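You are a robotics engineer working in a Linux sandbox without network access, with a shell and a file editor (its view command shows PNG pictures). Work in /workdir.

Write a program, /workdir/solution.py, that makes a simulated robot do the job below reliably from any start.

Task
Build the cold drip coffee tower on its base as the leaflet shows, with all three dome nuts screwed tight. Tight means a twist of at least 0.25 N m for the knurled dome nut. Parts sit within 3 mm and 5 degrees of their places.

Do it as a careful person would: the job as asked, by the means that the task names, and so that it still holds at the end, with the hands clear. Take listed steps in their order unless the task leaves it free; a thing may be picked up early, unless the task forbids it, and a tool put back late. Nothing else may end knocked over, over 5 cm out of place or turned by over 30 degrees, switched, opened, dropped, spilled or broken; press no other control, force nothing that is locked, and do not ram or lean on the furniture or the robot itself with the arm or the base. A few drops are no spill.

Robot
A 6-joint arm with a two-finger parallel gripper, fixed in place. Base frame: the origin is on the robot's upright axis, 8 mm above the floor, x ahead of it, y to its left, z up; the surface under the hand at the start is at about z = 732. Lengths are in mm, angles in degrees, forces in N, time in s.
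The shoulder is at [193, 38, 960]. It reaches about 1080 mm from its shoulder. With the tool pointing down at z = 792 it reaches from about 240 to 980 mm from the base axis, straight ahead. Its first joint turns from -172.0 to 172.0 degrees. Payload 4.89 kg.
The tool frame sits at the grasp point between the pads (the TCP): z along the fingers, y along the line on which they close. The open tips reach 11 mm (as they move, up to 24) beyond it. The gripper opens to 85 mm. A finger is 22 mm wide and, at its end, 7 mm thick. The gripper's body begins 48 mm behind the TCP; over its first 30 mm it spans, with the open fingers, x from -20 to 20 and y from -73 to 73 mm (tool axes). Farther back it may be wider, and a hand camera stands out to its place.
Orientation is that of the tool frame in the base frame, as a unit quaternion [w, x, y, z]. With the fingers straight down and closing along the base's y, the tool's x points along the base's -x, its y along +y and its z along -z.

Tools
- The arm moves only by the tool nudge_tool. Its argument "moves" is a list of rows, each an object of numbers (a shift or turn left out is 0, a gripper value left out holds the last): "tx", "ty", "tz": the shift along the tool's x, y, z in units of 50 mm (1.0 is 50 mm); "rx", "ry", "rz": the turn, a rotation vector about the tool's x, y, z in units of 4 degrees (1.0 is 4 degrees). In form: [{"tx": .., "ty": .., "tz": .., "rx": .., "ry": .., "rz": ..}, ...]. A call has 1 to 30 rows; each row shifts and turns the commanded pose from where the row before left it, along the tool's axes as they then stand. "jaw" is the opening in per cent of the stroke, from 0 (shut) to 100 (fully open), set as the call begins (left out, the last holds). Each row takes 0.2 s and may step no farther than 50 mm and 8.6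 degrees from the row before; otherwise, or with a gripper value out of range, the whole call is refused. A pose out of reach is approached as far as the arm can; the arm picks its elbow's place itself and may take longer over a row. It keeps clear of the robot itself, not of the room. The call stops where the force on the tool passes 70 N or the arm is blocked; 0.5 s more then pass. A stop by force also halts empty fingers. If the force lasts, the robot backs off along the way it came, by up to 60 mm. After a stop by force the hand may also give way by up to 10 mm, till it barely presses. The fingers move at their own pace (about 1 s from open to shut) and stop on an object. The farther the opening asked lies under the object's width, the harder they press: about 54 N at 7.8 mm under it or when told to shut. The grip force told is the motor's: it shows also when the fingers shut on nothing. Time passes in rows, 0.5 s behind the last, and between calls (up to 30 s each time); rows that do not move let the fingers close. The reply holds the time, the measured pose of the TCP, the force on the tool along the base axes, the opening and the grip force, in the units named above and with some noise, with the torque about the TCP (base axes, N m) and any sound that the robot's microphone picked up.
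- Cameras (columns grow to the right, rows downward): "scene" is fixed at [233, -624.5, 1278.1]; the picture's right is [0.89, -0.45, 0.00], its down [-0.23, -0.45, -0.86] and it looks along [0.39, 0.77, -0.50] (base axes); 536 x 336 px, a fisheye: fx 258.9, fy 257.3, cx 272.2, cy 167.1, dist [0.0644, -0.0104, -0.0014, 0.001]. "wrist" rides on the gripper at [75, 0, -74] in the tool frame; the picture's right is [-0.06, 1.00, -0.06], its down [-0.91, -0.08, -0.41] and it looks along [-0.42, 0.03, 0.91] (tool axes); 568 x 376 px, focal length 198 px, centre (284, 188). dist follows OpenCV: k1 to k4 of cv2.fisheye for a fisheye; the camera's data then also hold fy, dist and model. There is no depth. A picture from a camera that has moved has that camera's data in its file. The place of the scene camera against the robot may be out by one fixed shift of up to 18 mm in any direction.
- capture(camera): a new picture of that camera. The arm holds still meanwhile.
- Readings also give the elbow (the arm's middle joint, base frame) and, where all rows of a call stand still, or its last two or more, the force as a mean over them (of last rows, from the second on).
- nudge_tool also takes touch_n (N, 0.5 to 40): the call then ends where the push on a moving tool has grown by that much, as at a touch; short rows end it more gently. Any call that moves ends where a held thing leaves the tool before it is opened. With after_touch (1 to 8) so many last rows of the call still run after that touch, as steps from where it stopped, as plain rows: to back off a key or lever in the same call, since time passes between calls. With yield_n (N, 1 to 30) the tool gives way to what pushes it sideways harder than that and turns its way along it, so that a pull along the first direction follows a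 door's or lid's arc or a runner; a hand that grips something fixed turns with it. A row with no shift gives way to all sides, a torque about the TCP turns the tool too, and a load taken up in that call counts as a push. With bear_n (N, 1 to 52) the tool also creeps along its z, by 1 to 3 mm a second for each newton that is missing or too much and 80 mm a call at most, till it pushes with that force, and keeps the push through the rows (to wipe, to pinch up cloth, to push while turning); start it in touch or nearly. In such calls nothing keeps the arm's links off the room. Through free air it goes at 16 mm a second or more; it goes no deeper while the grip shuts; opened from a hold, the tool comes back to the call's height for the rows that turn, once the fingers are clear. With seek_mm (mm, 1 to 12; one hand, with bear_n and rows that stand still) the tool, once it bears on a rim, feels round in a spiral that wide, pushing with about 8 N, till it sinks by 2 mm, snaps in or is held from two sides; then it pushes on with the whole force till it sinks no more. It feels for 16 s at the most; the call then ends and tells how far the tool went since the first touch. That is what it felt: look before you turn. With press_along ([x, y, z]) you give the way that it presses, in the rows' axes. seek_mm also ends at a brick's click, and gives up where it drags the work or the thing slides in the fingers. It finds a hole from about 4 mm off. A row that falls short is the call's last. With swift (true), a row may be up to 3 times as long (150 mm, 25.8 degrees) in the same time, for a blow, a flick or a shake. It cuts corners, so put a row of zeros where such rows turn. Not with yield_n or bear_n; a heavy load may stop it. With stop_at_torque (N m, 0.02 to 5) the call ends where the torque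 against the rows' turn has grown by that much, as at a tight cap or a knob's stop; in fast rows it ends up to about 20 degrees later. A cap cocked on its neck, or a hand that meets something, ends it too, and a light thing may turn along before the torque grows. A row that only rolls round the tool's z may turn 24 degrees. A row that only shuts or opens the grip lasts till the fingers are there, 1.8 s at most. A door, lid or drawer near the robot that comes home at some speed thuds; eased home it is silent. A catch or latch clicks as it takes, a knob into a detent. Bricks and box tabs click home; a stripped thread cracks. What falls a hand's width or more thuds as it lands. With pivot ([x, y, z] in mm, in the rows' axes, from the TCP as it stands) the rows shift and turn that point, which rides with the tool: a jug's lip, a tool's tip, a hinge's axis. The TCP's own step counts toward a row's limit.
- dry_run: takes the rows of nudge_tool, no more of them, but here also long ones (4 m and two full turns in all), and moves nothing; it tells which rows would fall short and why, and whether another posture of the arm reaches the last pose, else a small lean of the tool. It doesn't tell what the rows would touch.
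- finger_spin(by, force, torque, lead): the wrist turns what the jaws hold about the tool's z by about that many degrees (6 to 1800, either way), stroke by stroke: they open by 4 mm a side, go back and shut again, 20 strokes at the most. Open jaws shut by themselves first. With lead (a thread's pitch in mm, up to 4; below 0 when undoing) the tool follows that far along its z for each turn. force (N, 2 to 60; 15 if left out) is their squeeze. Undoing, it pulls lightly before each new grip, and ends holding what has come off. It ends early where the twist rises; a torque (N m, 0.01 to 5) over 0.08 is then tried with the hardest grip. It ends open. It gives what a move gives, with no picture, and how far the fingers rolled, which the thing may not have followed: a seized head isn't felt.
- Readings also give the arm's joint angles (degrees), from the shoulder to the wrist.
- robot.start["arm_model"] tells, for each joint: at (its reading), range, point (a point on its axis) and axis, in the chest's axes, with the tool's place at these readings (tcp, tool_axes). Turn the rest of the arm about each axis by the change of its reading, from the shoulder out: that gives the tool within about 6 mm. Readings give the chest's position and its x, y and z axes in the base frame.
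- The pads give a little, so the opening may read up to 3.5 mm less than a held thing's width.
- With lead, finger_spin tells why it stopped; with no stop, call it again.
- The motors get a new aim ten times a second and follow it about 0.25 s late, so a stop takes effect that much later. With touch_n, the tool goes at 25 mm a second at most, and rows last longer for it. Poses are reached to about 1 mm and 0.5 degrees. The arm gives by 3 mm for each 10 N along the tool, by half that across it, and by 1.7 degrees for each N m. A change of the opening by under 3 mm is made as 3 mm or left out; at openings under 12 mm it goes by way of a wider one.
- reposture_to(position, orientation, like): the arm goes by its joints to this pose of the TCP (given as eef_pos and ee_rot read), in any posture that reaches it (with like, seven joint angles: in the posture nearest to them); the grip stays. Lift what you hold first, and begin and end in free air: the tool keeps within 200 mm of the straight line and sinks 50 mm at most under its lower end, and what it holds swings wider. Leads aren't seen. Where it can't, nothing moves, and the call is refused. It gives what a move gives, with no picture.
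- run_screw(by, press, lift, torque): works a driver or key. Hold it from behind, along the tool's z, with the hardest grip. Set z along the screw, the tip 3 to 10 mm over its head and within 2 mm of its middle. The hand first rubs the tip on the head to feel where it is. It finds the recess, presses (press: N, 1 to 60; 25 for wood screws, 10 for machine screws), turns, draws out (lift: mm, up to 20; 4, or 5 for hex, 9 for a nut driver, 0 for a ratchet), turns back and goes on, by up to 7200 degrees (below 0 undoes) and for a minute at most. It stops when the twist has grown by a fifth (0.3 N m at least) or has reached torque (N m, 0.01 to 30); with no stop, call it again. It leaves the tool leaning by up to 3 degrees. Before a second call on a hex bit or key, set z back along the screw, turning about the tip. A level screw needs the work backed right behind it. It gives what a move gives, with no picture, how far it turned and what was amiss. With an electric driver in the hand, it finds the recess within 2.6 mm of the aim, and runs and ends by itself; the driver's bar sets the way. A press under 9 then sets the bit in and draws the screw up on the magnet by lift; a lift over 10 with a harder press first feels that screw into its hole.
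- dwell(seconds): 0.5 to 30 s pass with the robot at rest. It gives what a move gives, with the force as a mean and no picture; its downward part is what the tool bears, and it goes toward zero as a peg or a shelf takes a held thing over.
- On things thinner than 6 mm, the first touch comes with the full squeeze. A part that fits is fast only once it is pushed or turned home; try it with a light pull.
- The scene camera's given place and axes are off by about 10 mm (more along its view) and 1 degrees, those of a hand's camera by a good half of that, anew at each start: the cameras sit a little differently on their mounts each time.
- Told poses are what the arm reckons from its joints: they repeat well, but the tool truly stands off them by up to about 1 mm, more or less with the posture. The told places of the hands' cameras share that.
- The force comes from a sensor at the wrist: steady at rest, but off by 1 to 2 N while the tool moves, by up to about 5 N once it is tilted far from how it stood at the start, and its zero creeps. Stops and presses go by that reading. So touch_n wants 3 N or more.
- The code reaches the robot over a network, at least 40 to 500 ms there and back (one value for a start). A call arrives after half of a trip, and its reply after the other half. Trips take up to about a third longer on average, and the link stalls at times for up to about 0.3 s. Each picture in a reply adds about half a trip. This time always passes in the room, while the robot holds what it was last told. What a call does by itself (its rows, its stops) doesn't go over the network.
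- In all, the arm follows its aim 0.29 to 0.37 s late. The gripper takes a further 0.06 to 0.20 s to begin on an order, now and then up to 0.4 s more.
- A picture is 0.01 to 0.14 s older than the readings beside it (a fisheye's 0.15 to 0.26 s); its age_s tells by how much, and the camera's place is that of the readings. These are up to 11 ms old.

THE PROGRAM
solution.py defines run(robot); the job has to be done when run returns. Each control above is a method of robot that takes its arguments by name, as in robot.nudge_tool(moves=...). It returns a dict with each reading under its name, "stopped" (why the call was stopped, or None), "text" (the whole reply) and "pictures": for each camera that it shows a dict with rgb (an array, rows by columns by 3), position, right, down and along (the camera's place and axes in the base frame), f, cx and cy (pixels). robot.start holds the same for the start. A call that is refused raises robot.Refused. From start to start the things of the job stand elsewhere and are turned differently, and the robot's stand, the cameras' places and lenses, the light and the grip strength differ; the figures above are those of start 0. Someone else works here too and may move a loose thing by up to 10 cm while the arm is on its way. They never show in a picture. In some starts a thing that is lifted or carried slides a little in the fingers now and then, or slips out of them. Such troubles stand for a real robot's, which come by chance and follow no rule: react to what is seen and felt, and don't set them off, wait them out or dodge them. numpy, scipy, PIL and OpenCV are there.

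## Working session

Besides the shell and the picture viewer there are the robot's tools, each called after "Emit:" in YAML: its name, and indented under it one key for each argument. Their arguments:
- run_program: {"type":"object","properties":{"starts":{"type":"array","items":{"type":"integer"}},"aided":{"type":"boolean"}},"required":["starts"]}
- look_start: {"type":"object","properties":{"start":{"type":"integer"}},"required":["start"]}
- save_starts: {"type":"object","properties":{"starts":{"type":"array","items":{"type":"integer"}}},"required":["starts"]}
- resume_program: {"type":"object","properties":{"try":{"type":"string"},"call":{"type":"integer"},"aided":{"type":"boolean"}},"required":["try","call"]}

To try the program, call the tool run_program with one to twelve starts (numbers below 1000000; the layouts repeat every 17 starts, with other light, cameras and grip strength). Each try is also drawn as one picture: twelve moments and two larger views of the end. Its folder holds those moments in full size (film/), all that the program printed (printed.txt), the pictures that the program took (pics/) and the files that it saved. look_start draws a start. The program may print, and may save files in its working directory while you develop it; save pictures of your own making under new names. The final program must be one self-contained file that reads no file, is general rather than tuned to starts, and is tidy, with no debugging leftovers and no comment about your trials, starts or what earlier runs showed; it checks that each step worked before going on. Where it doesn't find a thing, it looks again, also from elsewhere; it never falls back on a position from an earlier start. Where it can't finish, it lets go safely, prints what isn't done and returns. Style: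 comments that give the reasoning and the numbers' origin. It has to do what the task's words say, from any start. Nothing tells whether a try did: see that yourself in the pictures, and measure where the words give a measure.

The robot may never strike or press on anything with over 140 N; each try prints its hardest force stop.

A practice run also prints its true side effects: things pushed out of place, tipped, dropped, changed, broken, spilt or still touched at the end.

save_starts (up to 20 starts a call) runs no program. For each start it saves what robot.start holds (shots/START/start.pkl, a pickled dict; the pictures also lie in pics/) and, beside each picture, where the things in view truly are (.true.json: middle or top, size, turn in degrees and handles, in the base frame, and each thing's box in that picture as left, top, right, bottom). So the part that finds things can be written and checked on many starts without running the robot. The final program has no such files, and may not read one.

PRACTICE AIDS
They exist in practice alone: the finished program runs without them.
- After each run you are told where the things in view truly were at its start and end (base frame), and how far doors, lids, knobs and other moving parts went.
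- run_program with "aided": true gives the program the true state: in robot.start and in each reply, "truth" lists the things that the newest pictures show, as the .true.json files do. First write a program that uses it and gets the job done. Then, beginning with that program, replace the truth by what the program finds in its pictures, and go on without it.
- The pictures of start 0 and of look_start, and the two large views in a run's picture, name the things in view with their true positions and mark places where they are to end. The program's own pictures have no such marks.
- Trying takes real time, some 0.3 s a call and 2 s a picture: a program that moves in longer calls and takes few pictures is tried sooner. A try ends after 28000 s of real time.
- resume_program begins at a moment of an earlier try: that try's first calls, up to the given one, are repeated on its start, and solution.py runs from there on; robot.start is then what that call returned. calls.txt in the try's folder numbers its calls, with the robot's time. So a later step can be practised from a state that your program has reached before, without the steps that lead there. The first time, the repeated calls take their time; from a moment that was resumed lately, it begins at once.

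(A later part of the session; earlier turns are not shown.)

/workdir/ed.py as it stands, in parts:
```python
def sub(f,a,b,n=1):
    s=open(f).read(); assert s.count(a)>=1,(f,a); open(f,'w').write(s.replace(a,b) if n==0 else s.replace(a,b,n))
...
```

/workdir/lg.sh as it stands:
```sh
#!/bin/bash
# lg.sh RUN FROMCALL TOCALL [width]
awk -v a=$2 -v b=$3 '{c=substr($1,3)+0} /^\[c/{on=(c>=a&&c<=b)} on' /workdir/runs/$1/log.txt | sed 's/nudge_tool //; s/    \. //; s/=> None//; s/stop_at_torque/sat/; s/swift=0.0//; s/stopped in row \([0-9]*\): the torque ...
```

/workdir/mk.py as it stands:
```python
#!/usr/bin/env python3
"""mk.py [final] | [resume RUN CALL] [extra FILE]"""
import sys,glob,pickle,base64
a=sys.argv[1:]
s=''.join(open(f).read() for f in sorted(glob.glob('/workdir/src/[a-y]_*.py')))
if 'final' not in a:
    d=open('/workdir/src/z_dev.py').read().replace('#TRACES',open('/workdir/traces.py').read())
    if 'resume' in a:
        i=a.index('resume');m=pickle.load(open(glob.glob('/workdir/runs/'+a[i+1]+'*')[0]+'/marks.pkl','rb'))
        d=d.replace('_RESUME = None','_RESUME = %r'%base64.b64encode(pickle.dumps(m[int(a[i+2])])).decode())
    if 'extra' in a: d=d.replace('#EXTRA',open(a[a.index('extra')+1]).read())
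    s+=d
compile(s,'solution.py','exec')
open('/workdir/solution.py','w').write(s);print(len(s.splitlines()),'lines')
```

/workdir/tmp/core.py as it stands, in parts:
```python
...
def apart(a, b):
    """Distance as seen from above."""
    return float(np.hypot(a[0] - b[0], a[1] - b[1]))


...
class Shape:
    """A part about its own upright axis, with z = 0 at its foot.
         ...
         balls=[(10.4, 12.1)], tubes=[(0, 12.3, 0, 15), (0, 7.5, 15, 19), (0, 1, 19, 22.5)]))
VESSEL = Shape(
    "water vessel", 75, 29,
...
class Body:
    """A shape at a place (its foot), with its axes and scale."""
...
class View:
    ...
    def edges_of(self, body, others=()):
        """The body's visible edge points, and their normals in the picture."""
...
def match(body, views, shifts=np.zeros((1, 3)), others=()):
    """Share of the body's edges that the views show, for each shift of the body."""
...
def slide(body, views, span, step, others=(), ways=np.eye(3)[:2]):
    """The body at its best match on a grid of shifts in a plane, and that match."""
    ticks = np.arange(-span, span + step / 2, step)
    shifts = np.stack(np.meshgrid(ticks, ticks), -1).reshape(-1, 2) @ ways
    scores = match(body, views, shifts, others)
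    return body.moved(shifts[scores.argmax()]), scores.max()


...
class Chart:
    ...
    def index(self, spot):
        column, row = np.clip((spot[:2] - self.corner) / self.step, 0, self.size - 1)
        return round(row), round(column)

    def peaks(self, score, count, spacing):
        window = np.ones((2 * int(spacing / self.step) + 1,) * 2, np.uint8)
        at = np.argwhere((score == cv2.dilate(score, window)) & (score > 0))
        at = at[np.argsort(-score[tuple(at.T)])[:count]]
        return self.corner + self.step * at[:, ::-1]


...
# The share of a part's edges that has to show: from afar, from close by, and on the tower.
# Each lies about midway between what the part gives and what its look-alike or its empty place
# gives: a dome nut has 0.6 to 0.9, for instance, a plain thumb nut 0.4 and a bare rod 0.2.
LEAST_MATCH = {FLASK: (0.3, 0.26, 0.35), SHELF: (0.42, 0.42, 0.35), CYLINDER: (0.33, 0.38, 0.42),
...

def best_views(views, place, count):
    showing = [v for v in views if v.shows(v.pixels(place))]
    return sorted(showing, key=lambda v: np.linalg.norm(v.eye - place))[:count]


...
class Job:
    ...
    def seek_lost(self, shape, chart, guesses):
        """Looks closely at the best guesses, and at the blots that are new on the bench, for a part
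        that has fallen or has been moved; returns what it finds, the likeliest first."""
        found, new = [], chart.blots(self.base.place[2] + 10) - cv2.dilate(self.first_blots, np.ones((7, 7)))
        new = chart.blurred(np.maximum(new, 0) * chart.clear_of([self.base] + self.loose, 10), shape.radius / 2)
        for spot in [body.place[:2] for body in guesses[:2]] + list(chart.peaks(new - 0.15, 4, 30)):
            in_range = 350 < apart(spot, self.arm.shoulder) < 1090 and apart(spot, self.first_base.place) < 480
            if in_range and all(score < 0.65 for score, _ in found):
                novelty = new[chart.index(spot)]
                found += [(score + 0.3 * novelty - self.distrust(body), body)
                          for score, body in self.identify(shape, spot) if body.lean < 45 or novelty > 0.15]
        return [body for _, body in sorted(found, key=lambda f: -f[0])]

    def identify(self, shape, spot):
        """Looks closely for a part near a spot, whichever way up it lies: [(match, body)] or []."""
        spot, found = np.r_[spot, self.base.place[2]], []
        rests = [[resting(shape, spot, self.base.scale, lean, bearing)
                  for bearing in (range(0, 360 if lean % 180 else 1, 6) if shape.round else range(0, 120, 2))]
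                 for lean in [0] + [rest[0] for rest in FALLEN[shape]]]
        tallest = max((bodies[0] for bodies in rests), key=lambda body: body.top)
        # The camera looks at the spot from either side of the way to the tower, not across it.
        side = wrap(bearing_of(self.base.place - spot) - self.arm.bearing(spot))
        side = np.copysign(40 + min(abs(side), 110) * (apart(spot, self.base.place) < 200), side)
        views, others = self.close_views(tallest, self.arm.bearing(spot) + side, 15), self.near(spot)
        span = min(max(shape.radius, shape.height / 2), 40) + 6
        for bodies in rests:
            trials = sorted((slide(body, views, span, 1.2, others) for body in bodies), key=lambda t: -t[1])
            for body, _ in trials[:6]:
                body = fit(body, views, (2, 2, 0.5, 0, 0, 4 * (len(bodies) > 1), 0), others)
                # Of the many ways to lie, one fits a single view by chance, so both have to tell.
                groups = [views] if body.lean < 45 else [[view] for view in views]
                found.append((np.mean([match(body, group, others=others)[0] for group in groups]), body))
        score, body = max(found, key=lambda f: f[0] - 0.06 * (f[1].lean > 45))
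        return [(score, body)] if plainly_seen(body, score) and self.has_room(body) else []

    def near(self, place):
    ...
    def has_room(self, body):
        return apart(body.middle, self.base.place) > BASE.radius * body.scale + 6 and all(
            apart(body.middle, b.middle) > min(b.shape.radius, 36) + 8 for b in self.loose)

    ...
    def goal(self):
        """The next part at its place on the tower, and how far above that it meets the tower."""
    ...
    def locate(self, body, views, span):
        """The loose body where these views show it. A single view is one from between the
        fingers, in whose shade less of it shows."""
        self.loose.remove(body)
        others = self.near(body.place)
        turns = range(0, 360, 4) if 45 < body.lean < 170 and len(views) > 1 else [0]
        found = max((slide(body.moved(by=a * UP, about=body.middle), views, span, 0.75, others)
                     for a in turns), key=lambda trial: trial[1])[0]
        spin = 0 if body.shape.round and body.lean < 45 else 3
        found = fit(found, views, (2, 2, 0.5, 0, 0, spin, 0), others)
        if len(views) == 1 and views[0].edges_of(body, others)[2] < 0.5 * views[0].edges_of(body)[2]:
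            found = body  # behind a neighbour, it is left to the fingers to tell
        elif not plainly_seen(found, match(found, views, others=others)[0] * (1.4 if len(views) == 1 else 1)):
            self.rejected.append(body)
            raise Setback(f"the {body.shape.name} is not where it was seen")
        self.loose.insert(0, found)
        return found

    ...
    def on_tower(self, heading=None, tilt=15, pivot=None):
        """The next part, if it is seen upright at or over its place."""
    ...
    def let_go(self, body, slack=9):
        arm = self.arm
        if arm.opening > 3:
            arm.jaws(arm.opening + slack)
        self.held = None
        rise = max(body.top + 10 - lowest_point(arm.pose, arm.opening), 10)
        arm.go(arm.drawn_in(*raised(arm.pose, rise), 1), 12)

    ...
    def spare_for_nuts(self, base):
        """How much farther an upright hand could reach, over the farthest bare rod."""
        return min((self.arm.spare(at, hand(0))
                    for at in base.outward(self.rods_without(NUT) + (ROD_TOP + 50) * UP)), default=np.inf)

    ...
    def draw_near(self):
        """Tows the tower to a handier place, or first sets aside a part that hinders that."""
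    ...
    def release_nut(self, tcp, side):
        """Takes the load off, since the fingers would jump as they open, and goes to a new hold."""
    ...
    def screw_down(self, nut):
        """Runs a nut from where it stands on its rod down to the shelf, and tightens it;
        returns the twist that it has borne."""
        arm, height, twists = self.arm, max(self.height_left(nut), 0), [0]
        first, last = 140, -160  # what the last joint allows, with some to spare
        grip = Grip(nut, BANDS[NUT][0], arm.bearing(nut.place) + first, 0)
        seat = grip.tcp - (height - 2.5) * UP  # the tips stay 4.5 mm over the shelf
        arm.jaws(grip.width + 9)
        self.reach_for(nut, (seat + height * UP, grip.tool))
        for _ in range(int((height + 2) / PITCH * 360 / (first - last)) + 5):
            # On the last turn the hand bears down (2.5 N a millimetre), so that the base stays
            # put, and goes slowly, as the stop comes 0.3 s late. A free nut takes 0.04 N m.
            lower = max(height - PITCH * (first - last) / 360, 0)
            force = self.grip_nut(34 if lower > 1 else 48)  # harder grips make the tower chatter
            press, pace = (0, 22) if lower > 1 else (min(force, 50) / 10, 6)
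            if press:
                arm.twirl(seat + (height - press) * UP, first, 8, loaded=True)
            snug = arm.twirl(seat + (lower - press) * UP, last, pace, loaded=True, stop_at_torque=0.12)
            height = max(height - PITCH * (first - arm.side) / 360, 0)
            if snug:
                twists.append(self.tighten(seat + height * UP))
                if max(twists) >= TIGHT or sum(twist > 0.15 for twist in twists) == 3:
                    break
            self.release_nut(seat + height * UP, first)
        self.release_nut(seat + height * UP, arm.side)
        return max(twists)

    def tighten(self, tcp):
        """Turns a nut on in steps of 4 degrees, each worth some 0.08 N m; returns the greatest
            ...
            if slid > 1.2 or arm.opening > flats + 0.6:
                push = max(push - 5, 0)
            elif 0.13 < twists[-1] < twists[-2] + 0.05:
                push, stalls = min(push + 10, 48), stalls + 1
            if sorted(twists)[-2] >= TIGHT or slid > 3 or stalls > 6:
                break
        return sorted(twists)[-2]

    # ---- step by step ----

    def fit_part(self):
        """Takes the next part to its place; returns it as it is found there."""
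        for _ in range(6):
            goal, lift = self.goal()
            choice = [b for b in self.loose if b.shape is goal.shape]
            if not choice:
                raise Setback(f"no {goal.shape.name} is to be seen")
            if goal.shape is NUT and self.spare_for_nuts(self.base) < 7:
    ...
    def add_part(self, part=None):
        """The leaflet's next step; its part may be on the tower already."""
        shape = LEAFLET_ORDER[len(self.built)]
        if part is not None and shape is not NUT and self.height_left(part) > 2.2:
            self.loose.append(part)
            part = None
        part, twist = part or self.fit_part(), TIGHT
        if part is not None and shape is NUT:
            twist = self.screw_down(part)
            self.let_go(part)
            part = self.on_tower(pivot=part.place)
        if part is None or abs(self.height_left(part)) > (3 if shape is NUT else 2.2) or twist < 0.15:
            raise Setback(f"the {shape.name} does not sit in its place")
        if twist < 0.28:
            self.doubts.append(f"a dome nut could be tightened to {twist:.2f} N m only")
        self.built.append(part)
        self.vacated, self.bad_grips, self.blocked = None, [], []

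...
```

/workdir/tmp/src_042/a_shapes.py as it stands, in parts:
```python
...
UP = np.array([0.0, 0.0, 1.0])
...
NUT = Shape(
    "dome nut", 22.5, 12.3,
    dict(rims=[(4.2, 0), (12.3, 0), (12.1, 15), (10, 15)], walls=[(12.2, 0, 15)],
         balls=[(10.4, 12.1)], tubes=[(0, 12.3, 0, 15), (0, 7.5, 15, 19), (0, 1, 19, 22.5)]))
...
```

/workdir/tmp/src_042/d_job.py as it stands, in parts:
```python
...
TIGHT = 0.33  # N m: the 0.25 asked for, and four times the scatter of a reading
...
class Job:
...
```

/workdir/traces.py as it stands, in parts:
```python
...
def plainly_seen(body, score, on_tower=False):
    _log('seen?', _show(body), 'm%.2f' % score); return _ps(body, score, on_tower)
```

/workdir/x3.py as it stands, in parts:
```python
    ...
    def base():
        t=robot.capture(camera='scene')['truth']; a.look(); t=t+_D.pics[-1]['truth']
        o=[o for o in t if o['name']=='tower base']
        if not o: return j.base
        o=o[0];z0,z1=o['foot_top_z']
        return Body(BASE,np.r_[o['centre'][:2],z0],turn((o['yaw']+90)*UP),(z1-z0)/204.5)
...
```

```bash
cd /workdir && cat ed.py && cat > e1.py <<'EOF'
from ed import *
sub(A,'''VESSEL = Shape(''','''THUMB_NUT = Shape(  # a neighbouring kit's; it has the dome nut's knurl, but a flat top with a hole
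    "thumb nut", 15, 12.3,
    dict(rims=[(12.2, 5), (12.2, 15), (3.8, 15)], walls=[(12.2, 5, 15)], tubes=[(0, 12.2, 5, 15)]))
VESSEL = Shape(''')
sub(D,'''# Each lies about midway between what the part gives and what its look-alike or its empty place
# gives: a dome nut has 0.6 to 0.9, for instance, a plain thumb nut 0.4 and a bare rod 0.2.''',
'''# Each lies about midway between what the part gives and what other things or its empty place
# give: a dome nut has 0.6 to 0.9, for instance, and a bare rod 0.2.''')
sub(D,'''def best_views(''','''def is_thumb_nut(body, views, others):
    """On a thumb nut its own shape matches better by about 0.25, on a dome nut no better."""
    rival = Body(THUMB_NUT, body.place, body.axes, body.scale)
    return (body.shape is NUT and body.lean < 45
            and slide(rival, views, 1, 0.5, others)[1] > match(body, views, others=others)[0] + 0.13)


def best_views(''')
sub(D,'''        for spot in [body.place[:2] for body in guesses[:2]] + list(chart.peaks(new - 0.15, 4, 30)):
            in_range = 350 < apart(spot, self.arm.shoulder) < 1090 and apart(spot, self.first_base.place) < 480
            if in_range and all(score < 0.65 for score, _ in found):
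                novelty = new[chart.index(spot)]
''','''        fallen = self.vacated is not None and self.vacated.shape is shape
        for spot in [body.place[:2] for body in guesses[:2]] + list(chart.peaks(new - 0.15, 4, 30)):
            in_range = 350 < apart(spot, self.arm.shoulder) < 1090 and apart(spot, self.first_base.place) < 480
            novelty = new[chart.index(spot)]  # 0.4 or more for a part that has come to lie there
            if in_range and (novelty > 0.15 or not fallen) and all(score < 0.65 for score, _ in found):
''')
sub(D,'''        return [(score, body)] if plainly_seen(body, score) and self.has_room(body) else []
''','''        genuine = plainly_seen(body, score) and self.has_room(body) and not is_thumb_nut(body, views, others)
        return [(score, body)] if genuine else []
''')
sub(E,'''        if len(views) == 1 and views[0].edges_of(body, others)[2] < 0.5 * views[0].edges_of(body)[2]:
            found = body  # behind a neighbour, it is left to the fingers to tell
        elif not plainly_seen(found, match(found, views, others=others)[0] * (1.4 if len(views) == 1 else 1)):
''','''        score = match(found, views, others=others)[0] * (1.4 if len(views) == 1 else 1)
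        if len(views) == 1 and views[0].edges_of(body, others)[2] < 0.5 * views[0].edges_of(body)[2]:
            found = body  # behind a neighbour, it is left to the fingers to tell
        elif not plainly_seen(found, score) or len(views) > 1 and is_thumb_nut(found, views, others):
''')
sub(E,'''        """Runs a nut from where it stands on its rod down to the shelf, and tightens it;
        returns the twist that it has borne."""''','''        """Runs a nut from where it stands on its rod down to the shelf, and tightens it;
        returns the twist that it has borne, or None if the tower has begun to wander."""''')
sub(E,'''                if max(twists) >= TIGHT or sum(twist > 0.15 for twist in twists) == 3:
                    break
''','''                if max(twists) >= TIGHT or sum(twist > 0.15 for twist in twists) == 3:
                    break
            elif apart(arm.tcp, seat) > 1.8:
                # A nut held off the hand's axis rocks the tower, which then draws the hand aside.
                self.release_nut(seat + height * UP, arm.side)
                return None
''')
sub(E,'''    # ---- step by step ----
''','''    def fasten(self, nut):
        """Screws a nut tight, looking anew whenever the tower has moved; returns the nut as it is
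        then found, and the twist that it has borne."""
        twist = None
        for _ in range(14):
            if self.spare_for_nuts(self.base) < 2:
                self.draw_near()
                nut = self.on_tower()
            else:
                twist = self.screw_down(nut)
                self.let_go(nut)
                nut = self.on_tower(pivot=nut.place)
            if nut is None or twist is not None:
                break
        return nut, twist or 0

    # ---- step by step ----
''')
sub(E,'''            twist = self.screw_down(part)
            self.let_go(part)
            part = self.on_tower(pivot=part.place)
''','''            part, twist = self.fasten(part)
''')
EOF
python3 e1.py && cat traces.py && cat > x8.py <<'EOF'
def _run(robot):
    job = Job(robot)
    job.add_part(job.on_tower())
EOF
cat > x9.py <<'EOF'
def _run(robot):
    job = Job(robot)
    job.add_part(Body(NUT,[915.37,-126.8,942.28],job.goal()[0].axes,job.base.scale))
EOF
./mk.py resume 042_start142 463 extra x9.py
```

```text
def sub(f,a,b,n=1):
    s=open(f).read(); assert s.count(a)>=1,(f,a); open(f,'w').write(s.replace(a,b) if n==0 else s.replace(a,b,n))
def cut(f,a,b,new):
    s=open(f).read(); i=s.index(a); j=s.index(b,i) if b else len(s); open(f,'w').write(s[:i]+new+s[j:])
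A,B,C,D,E='src/a_shapes.py','src/b_vision.py','src/c_arm.py','src/d_job.py','src/e_work.py'
_trace('survey', lambda j, a, r: '\n  base ' + _show(j.base) + ' k%.3f mount %s' % (j.base.scale, j.arm.mount.error))
_trace('find_parts', lambda j, a, r: ''.join('\n  ' + _show(b) for b in j.loose), False)
_trace('plan', args=False)
_trace('locate', args=False)
_trace('take', lambda j, a, r: _show(a[1]), False)
_trace('check_hold', lambda j, a, r: _show(j.in_hand()) + ' m%.2f' % match(j.in_hand(), [r])[0] + ' intool %s' % ((j.in_hand().place - j.arm.tcp) @ j.arm.tool).round(1), False)
_trace('recheck_base', lambda j, a, r: _show(j.base) + ' m%.2f' % match(j.base, a[0], others=j.built + ([j.in_hand()] if j.held else []))[0], False)
_trace('lower', args=False)
_trace('insert')
_trace('as_gripped')
_trace('on_tower', lambda j, a, r: ' rel %s off %s' % (j.base.inward(r.place), r.place - j.goal()[0].place) if r else '', False)
for _n in ('put', 'add_part', 'set_down', 'back_off', 'tighten', 'plan_tow', 'screw_down', 'tow', 'identify', 'seek_lost', 'forget_gone'): _trace(_n, args=False)
for _n in ('make_way', 'set_aside'): _trace(_n)
_ps = plainly_seen
def plainly_seen(body, score, on_tower=False):
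    _log('seen?', _show(body), 'm%.2f' % score); return _ps(body, score, on_tower)
2049 lines
```

Emit:
resume_program:
  try: "042_start142"
  call: 463
  aided: true

```text
start 142: the program ran to its end; ended at 1205 s after 58 calls; force stops 0; side effects: none; picture: runs/044_start142/film.png
truly, at the start (base frame, mm): drip flask middle [711.0, -183.0, 777.0], turned -153.0 degrees; tower shelf middle [1065.0, 126.0, 750.0], turned -158.0 degrees; tower shelf middle [893.0, 177.0, 750.0], turned -123.0 degrees; coffee cylinder middle [795.0, 97.0, 772.0], turned 19.0 degrees; ceramic filter middle [763.0, -244.0, 781.0], turned 63.0 degrees; drip spreader middle [874.0, -196.0, 753.0], turned 63.0 degrees; tower pillar middle [858.0, 288.0, 774.0], turned -98.0 degrees; tower pillar middle [680.0, -65.0, 774.0], turned 84.0 degrees; tower pillar middle [762.0, 149.0, 774.0], turned -39.0 degrees; water vessel middle [939.0, -374.0, 782.0], turned -21.0 degrees; tower lid middle [613.0, -128.0, 758.0], turned -4.0 degrees; knurled dome nut middle [693.0, 15.0, 755.0], turned -53.0 degrees; knurled dome nut middle [751.0, -119.0, 755.0], turned 10.0 degrees; knurled dome nut middle [847.0, 51.0, 755.0], turned 46.0 degrees; filter lid middle [570.0, -242.0, 757.0], turned -94.0 degrees; tower base middle [907.0, -63.0, 846.0], turned -171.0 degrees
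truly, at the end (base frame, mm): drip flask middle [887.0, -71.0, 791.0], turned -75.0 degrees; tower shelf middle [893.0, -85.0, 929.0], turned -153.0 degrees; tower shelf middle [894.0, -85.0, 857.0], turned -153.0 degrees; coffee cylinder middle [887.0, -70.0, 857.0], turned 20.0 degrees; ceramic filter middle [887.0, -70.0, 869.0], turned 101.0 degrees; drip spreader middle [888.0, -69.0, 888.0], turned 43.0 degrees; tower pillar middle [916.0, -130.0, 893.0], turned -112.0 degrees; tower pillar middle [923.0, -15.0, 893.0], turned 111.0 degrees; tower pillar middle [819.0, -68.0, 893.0], turned -28.0 degrees; water vessel middle [939.0, -374.0, 782.0], turned -21.0 degrees; tower lid middle [613.0, -128.0, 758.0], turned -4.0 degrees; knurled dome nut middle [698.0, 23.0, 756.0], turned -177.0 degrees; knurled dome nut middle [922.0, -15.0, 946.0], turned 18.0 degrees; knurled dome nut middle [916.0, -130.0, 946.0], turned 51.0 degrees; tower base middle [886.0, -71.0, 846.0], turned -153.0 degrees; drip tower leaflet middle [1167.0, -153.0, 877.0], turned -121.0 degrees
built 11 calls 58 pics 4 clock 1205 cpu 10 MB 156
```

```bash
cd /workdir && ./lg.sh 044_start142 0 60 170
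```

```text
[c0 p-1 t0] MARK add_part 0 built 10
[c0 p-1 t0] MARK screw_down 0 built 10
[c1 p-1 t1047] moves=2 jaw=39.38 -> [914.5 -126.5 1012.4] F [0.4 0.5 -0.3] T [-0.08 0.11 -0.04] o 34.0 0.3 
[c2 p-1 t1052] moves=22 -> [914.5 -126.8 996.6] F [0.7 0.3 0.6] T [-0.08 0.14 -0.01] o 34.0 0.0 
[c3 p-1 t1054] moves=7 touch_n=5.0 -> [915.1 -126.2 970.8] F [0.6 0.3 0.5] T [-0.05 0.12 0.01] o 34.0 0.0 
[c4 p-1 t1056] moves=2 jaw=15.89 -> [914.8 -126.5 971.0] F [-0.9 -0.6 0.6] T [-0.13 0.16 0.0] o 24.8 33.6 
[c5 p-1 t1060] moves=15 swift=1.0 sat=0.12 -> [914.3 -127.9 969.9] F [-3.2 -1.8 0.2] T [-0.09 0.23 0.0] o 24.8 33.7 
[c6 p-1 t1065] moves=16 swift=1.0 jaw=39.38 -> [915.2 -126.7 969.9] F [0.6 0.4 -0.2] T [-0.08 0.12 -0.02] o 34.0 0.1 
[c7 p-1 t1067] moves=2 jaw=15.8 -> [915.0 -126.9 970.0] F [-0.4 -0.1 0.2] T [-0.13 0.13 -0.03] o 24.0 33.4 
[c8 p-1 t1072] moves=15 swift=1.0 sat=0.12 -> [914.8 -127.8 968.7] F [0.8 -2.5 1.4] T [-0.09 0.15 -0.01] o 24.0 33.3 
[c9 p-1 t1077] moves=16 swift=1.0 jaw=39.38 -> [915.3 -126.4 968.7] F [0.8 0.5 0.1] T [-0.06 0.16 -0.03] o 33.2 0.1 
[c10 p-1 t1078] moves=2 jaw=15.67 -> [915.0 -126.7 968.9] F [-0.8 -0.8 0.7] T [-0.1 0.21 -0.02] o 24.8 33.6 
[c11 p-1 t1083] moves=15 swift=1.0 sat=0.12 -> [914.4 -128.1 967.4] F [-4.0 -2.9 2.5] T [-0.05 0.18 -0.02] o 24.8 33.6 
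[c12 p-1 t1088] moves=16 swift=1.0 jaw=39.38 -> [915.7 -126.5 966.4] F [1.0 0.7 0.0] T [-0.12 0.17 -0.02] o 34.0 0.0 
[c13 p-1 t1090] moves=3 -> [915.3 -126.8 967.7] F [0.6 0.3 0.0] T [-0.06 0.12 -0.03] o 34.0 0.0 
[c14 p-1 t1092] moves=2 jaw=15.57 -> [915.0 -127.0 967.7] F [-1.0 -0.7 -0.1] T [-0.12 0.17 -0.04] o 24.8 33.7 
[c15 p-1 t1097] moves=15 swift=1.0 sat=0.12 -> [914.6 -128.2 966.5] F [-1.6 -2.8 1.8] T [-0.07 0.19 0.01] o 24.8 34.5 
[c16 p-1 t1102] moves=16 swift=1.0 jaw=39.38 -> [915.1 -126.4 965.5] F [0.7 0.7 0.2] T [-0.13 0.15 -0.03] o 34.0 0.1 
[c17 p-1 t1104] moves=2 jaw=15.5 -> [914.6 -126.9 965.6] F [-1.9 -0.6 0.3] T [-0.17 0.14 -0.03] o 24.0 33.7 
[c18 p-1 t1108] moves=15 swift=1.0 sat=0.12 -> [915.2 -128.2 964.9] F [0.6 -3.3 -0.2] T [-0.05 0.1 0.0] o 24.0 33.8 
[c19 p-1 t1113] moves=16 swift=1.0 jaw=39.38 -> [915.3 -126.4 966.3] F [0.5 0.3 -0.4] T [-0.07 0.12 -0.01] o 33.2 0.0 
[c20 p-1 t1114] moves=2 jaw=15.43 -> [915.2 -126.5 966.6] F [0.3 0.2 0.2] T [-0.11 0.15 -0.01] o 24.8 33.4 
[c21 p-1 t1118] moves=15 swift=1.0 sat=0.12 -> [914.0 -129.8 965.4] F [-1.6 -6.1 1.3] T [-0.08 0.37 -0.02] o 24.8 34.0 
[c22 p-1 t1121] moves=3 swift=1.0 jaw=39.38 -> [914.3 -130.6 965.2] F [0.5 0.6 -0.1] T [-0.11 0.11 -0.03] o 34.0 0.0 
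[c23 p-1 t1123] moves=3 -> [915.5 -125.5 964.0] F [0.1 -0.9 0.1] T [-0.05 0.11 -0.03] o 34.0 0.8 
[c24 p-1 t1124] moves=3 -> [915.5 -125.4 964.0] F [-0.3 -1.1 0.0] T [-0.07 0.1 -0.04] o 34.0 0.5 
[c25 p-1 t1126] moves=3 -> [915.5 -125.7 964.2] F [0.2 -0.6 0.3] T [-0.05 0.08 -0.03] o 34.0 0.3 
[c26 p-1 t1127] moves=3 -> [915.5 -126.9 964.2] F [0.4 0.1 0.2] T [-0.05 0.11 -0.01] o 34.0 0.0 
[c26 p-1 t1127] screw_down 
[c27 p-1 t1129] moves=2 jaw=50.53 -> [915.8 -127.1 965.0] F [0.6 0.7 -0.1] T [-0.11 0.11 -0.02] o 42.8 0.1 
[c28 p-1 t1131] moves=6 -> [915.6 -126.6 997.0] F [0.6 0.2 -0.2] T [-0.05 0.13 -0.02] o 42.8 0.1 
[c29 p-1 t1135] moves=13 -> [915.9 -126.6 1013.1] F [0.5 0.3 -0.5] T [-0.08 0.09 -0.03] o 42.8 0.0 
[c31 p0 t1139] moves=14 -> [909.4 -125.3 1012.5] F [0.1 0.5 0.3] T [-0.06 0.06 -0.03] o 42.8 0.1 
[c32 p1 t1139] recheck_base => True base@[886.34 -70.24 743.99] lean0.0 yaw57.09 err[ 0.3 0.8 -0. ] tilt0 m0.49
[c32 p1 t1139] seen? dome nut@[ 916.39 -129.56 936.19] lean0.1 err[0.4 0.4 0.2] tilt0 m0.58
[c32 p1 t1139] on_tower => dome nut@[ 916.39 -129.56 936.19] lean0.1 err[0.4 0.4 0.2] tilt0 rel [-33.22 -57.28 191.29] off [-0.02 -0.25 1.6 ]
[c32 p1 t1139] MARK screw_down 32 built 10
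[c33 p1 t1145] moves=2 jaw=39.38 -> [909.4 -125.3 1012.7] F [0.5 0.3 0.2] T [-0.03 0.1 -0.02] o 34.0 0.1 
[c34 p1 t1151] moves=22 -> [916.4 -129.7 990.3] F [0.5 0.5 0.3] T [-0.09 0.1 -0.02] o 34.0 0.1 
[c35 p1 t1153] moves=7 touch_n=5.0 -> [916.5 -129.8 964.8] F [0.7 0.5 0.2] T [-0.07 0.13 -0.01] o 34.0 0.1 
[c36 p1 t1155] moves=2 jaw=14.71 -> [916.3 -130.0 964.9] F [-0.7 -0.6 0.8] T [-0.08 0.17 -0.02] o 24.8 33.8 
[c37 p1 t1156] moves=2 -> [916.3 -130.0 964.9] F [0.9 -0.3 5.3] T [-0.08 0.25 -0.03] o 24.8 33.6 
[c38 p1 t1163] moves=30 sat=0.12 -> [916.0 -129.8 964.3] F [0.5 -0.4 5.4] T [-0.07 0.2 -0.01] o 24.8 34.0 
[c39 p1 t1168] moves=21 sat=0.12 -> [916.4 -129.9 963.8] F [0.5 -0.6 3.5] T [-0.03 0.16 0.01] o 24.8 33.3 
[c40 p1 t1172] moves=16 swift=1.0 jaw=39.38 -> [916.6 -129.4 964.3] F [0.5 0.3 0.1] T [-0.06 0.1 -0.01] o 34.0 0.0 
[c41 p1 t1174] moves=2 jaw=14.71 -> [916.1 -129.8 964.4] F [-1.7 -1.2 0.1] T [-0.08 0.14 -0.02] o 24.0 34.1 
[c42 p1 t1175] moves=2 -> [916.0 -129.7 964.4] F [-2.6 -1.4 6.1] T [0.17 0.09 0.01] o 24.0 33.8 
[c43 p1 t1178] moves=30 sat=0.12 -> [916.3 -129.6 964.2] F [1.7 -0.4 0.0] T [-0.23 -0.1 -0.19] o 24.0 33.9 TORQ 10
[c43 p1 t1178] MARK tighten 43 built 10
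[c44 p1 t1180] moves=3 swift=1.0 jaw=39.38 -> [916.2 -129.4 963.3] F [0.3 0.4 0.0] T [-0.06 0.08 -0.02] o 33.2 0.2 
[c45 p1 t1182] moves=2 jaw=14.71 -> [916.2 -129.4 963.4] F [1.1 0.5 0.0] T [-0.26 -0.27 0.0] o 24.0 33.8 
[c46 p1 t1183] moves=2 -> [916.2 -129.4 963.4] F [0.9 0.6 4.8] T [-0.29 -0.11 0.0] o 24.0 34.1 
[c47 p1 t1184] moves=2 -> [916.2 -129.4 963.4] F [2.0 0.2 7.1] T [0.09 0.47 0.18] o 24.0 33.7 
[c48 p1 t1186] moves=2 -> [916.3 -129.4 963.4] F [-1.8 0.9 7.6] T [-0.23 -0.01 0.35] o 24.0 34.0 
[c49 p1 t1187] moves=2 -> [916.3 -129.4 963.4] F [0.9 0.0 6.8] T [-0.01 0.11 0.45] o 24.0 33.8 
[c49 p1 t1187] tighten => 0.37 
[c50 p1 t1188] moves=2 -> [916.3 -129.4 963.4] F [-0.5 0.3 5.6] T [0.14 0.28 0.36] o 24.0 34.1 
[c51 p1 t1190] moves=2 -> [916.3 -129.4 963.4] F [2.7 -0.7 -0.2] T [-0.01 0.34 0.21] o 24.0 34.0 
[c52 p1 t1192] moves=3 swift=1.0 jaw=39.38 -> [916.3 -129.4 963.3] F [0.4 0.2 0.0] T [-0.05 0.11 -0.02] o 33.2 0.1 
[c52 p1 t1192] screw_down => 0.37 
[c53 p1 t1193] moves=2 jaw=49.59 -> [916.2 -129.5 963.4] F [0.6 0.7 -0.1] T [-0.13 0.13 -0.02] o 42.0 0.1 
[c54 p1 t1195] moves=5 -> [916.5 -129.6 991.3] F [0.6 0.6 -0.4] T [-0.13 0.14 -0.01] o 42.4 0.1 
[c55 p1 t1201] moves=24 -> [917.0 -129.6 1012.9] F [0.5 0.1 -0.2] T [-0.02 0.11 -0.01] o 42.0 0.0 
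[c57 p2 t1205] moves=14 -> [910.6 -129.0 1012.5] F [0.3 0.2 0.1] T [-0.03 0.1 -0.04] o 42.0 0.0 
[c58 p3 t1205] recheck_base => True base@[886.35 -70.2 743.92] lean0.0 yaw56.98 err[ 0.3 0.8 -0.1] tilt0 m0.49
[c58 p3 t1205] seen? dome nut@[ 916.57 -129.47 934.68] lean0.1 err[ 0.6 0.5 -0.3] tilt0 m0.57
[c58 p3 t1205] on_tower => dome nut@[ 916.57 -129.47 934.68] lean0.1 err[ 0.6 0.5 -0.3] tilt0 rel [-33.08 -57.39 189.85] off [ 0.16 -0.2 0.15]
[c58 p3 t1205] add_part 
```

```bash
cd /workdir && python3 - <<'EOF'
from ed import *
sub(E,'''                # A nut held off the hand's axis rocks the tower, which then draws the hand aside.
                self.release_nut(seat + height * UP, arm.side)
                return None
''','''                return None  # held off the hand's axis, the nut rocks the tower and draws the hand aside
''')
EOF
./mk.py resume 042_start142 522
```

```text
2044 lines
```

Emit:
resume_program:
  try: "042_start142"
  call: 522
  aided: true

```text
start 142: the program ran to its end; ended at 1798 s after 234 calls; force stops 0; side effects: none; picture: runs/045_start142/film.png
truly, at the start (base frame, mm): drip flask middle [711.0, -183.0, 777.0], turned -153.0 degrees; tower shelf middle [1065.0, 126.0, 750.0], turned -158.0 degrees; tower shelf middle [893.0, 177.0, 750.0], turned -123.0 degrees; coffee cylinder middle [795.0, 97.0, 772.0], turned 19.0 degrees; ceramic filter middle [763.0, -244.0, 781.0], turned 63.0 degrees; drip spreader middle [874.0, -196.0, 753.0], turned 63.0 degrees; tower pillar middle [858.0, 288.0, 774.0], turned -98.0 degrees; tower pillar middle [680.0, -65.0, 774.0], turned 84.0 degrees; tower pillar middle [762.0, 149.0, 774.0], turned -39.0 degrees; water vessel middle [939.0, -374.0, 782.0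], turned -21.0 degrees; tower lid middle [613.0, -128.0, 758.0], turned -4.0 degrees; knurled dome nut middle [693.0, 15.0, 755.0], turned -53.0 degrees; knurled dome nut middle [751.0, -119.0, 755.0], turned 10.0 degrees; knurled dome nut middle [847.0, 51.0, 755.0], turned 46.0 degrees; filter lid middle [570.0, -242.0, 757.0], turned -94.0 degrees; tower base middle [907.0, -63.0, 846.0], turned -171.0 degrees
truly, at the end (base frame, mm): drip flask middle [881.0, -65.0, 791.0], turned -66.0 degrees; tower shelf middle [889.0, -78.0, 929.0], turned -148.0 degrees; tower shelf middle [889.0, -78.0, 857.0], turned -147.0 degrees; coffee cylinder middle [881.0, -64.0, 857.0], turned 26.0 degrees; ceramic filter middle [881.0, -64.0, 869.0], turned 107.0 degrees; drip spreader middle [881.0, -65.0, 888.0], turned 49.0 degrees; tower pillar middle [916.0, -120.0, 893.0], turned -106.0 degrees; tower pillar middle [911.0, -5.0, 893.0], turned 117.0 degrees; tower pillar middle [813.0, -68.0, 893.0], turned -22.0 degrees; water vessel middle [881.0, -64.0, 959.0], turned -5.0 degrees; tower lid middle [881.0, -64.0, 1005.0], turned 7.0 degrees; knurled dome nut middle [814.0, -68.0, 946.0], turned 21.0 degrees; knurled dome nut middle [911.0, -6.0, 946.0], turned 24.0 degrees; knurled dome nut middle [916.0, -121.0, 946.0], turned 59.0 degrees; tower base middle [880.0, -65.0, 846.0], turned -147.0 degrees; drip tower leaflet middle [1167.0, -153.0, 877.0], turned -121.0 degrees
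The tower is built.
built 14 calls 234 pics 64 clock 1798 cpu 83 MB 243
```

```bash
cd /workdir && sed -i "s/'screw_down', 'tow'/'screw_down', 'fasten', 'tow'/" traces.py && ./mk.py && cp -r src tmp/src_046
```

```text
2044 lines
```

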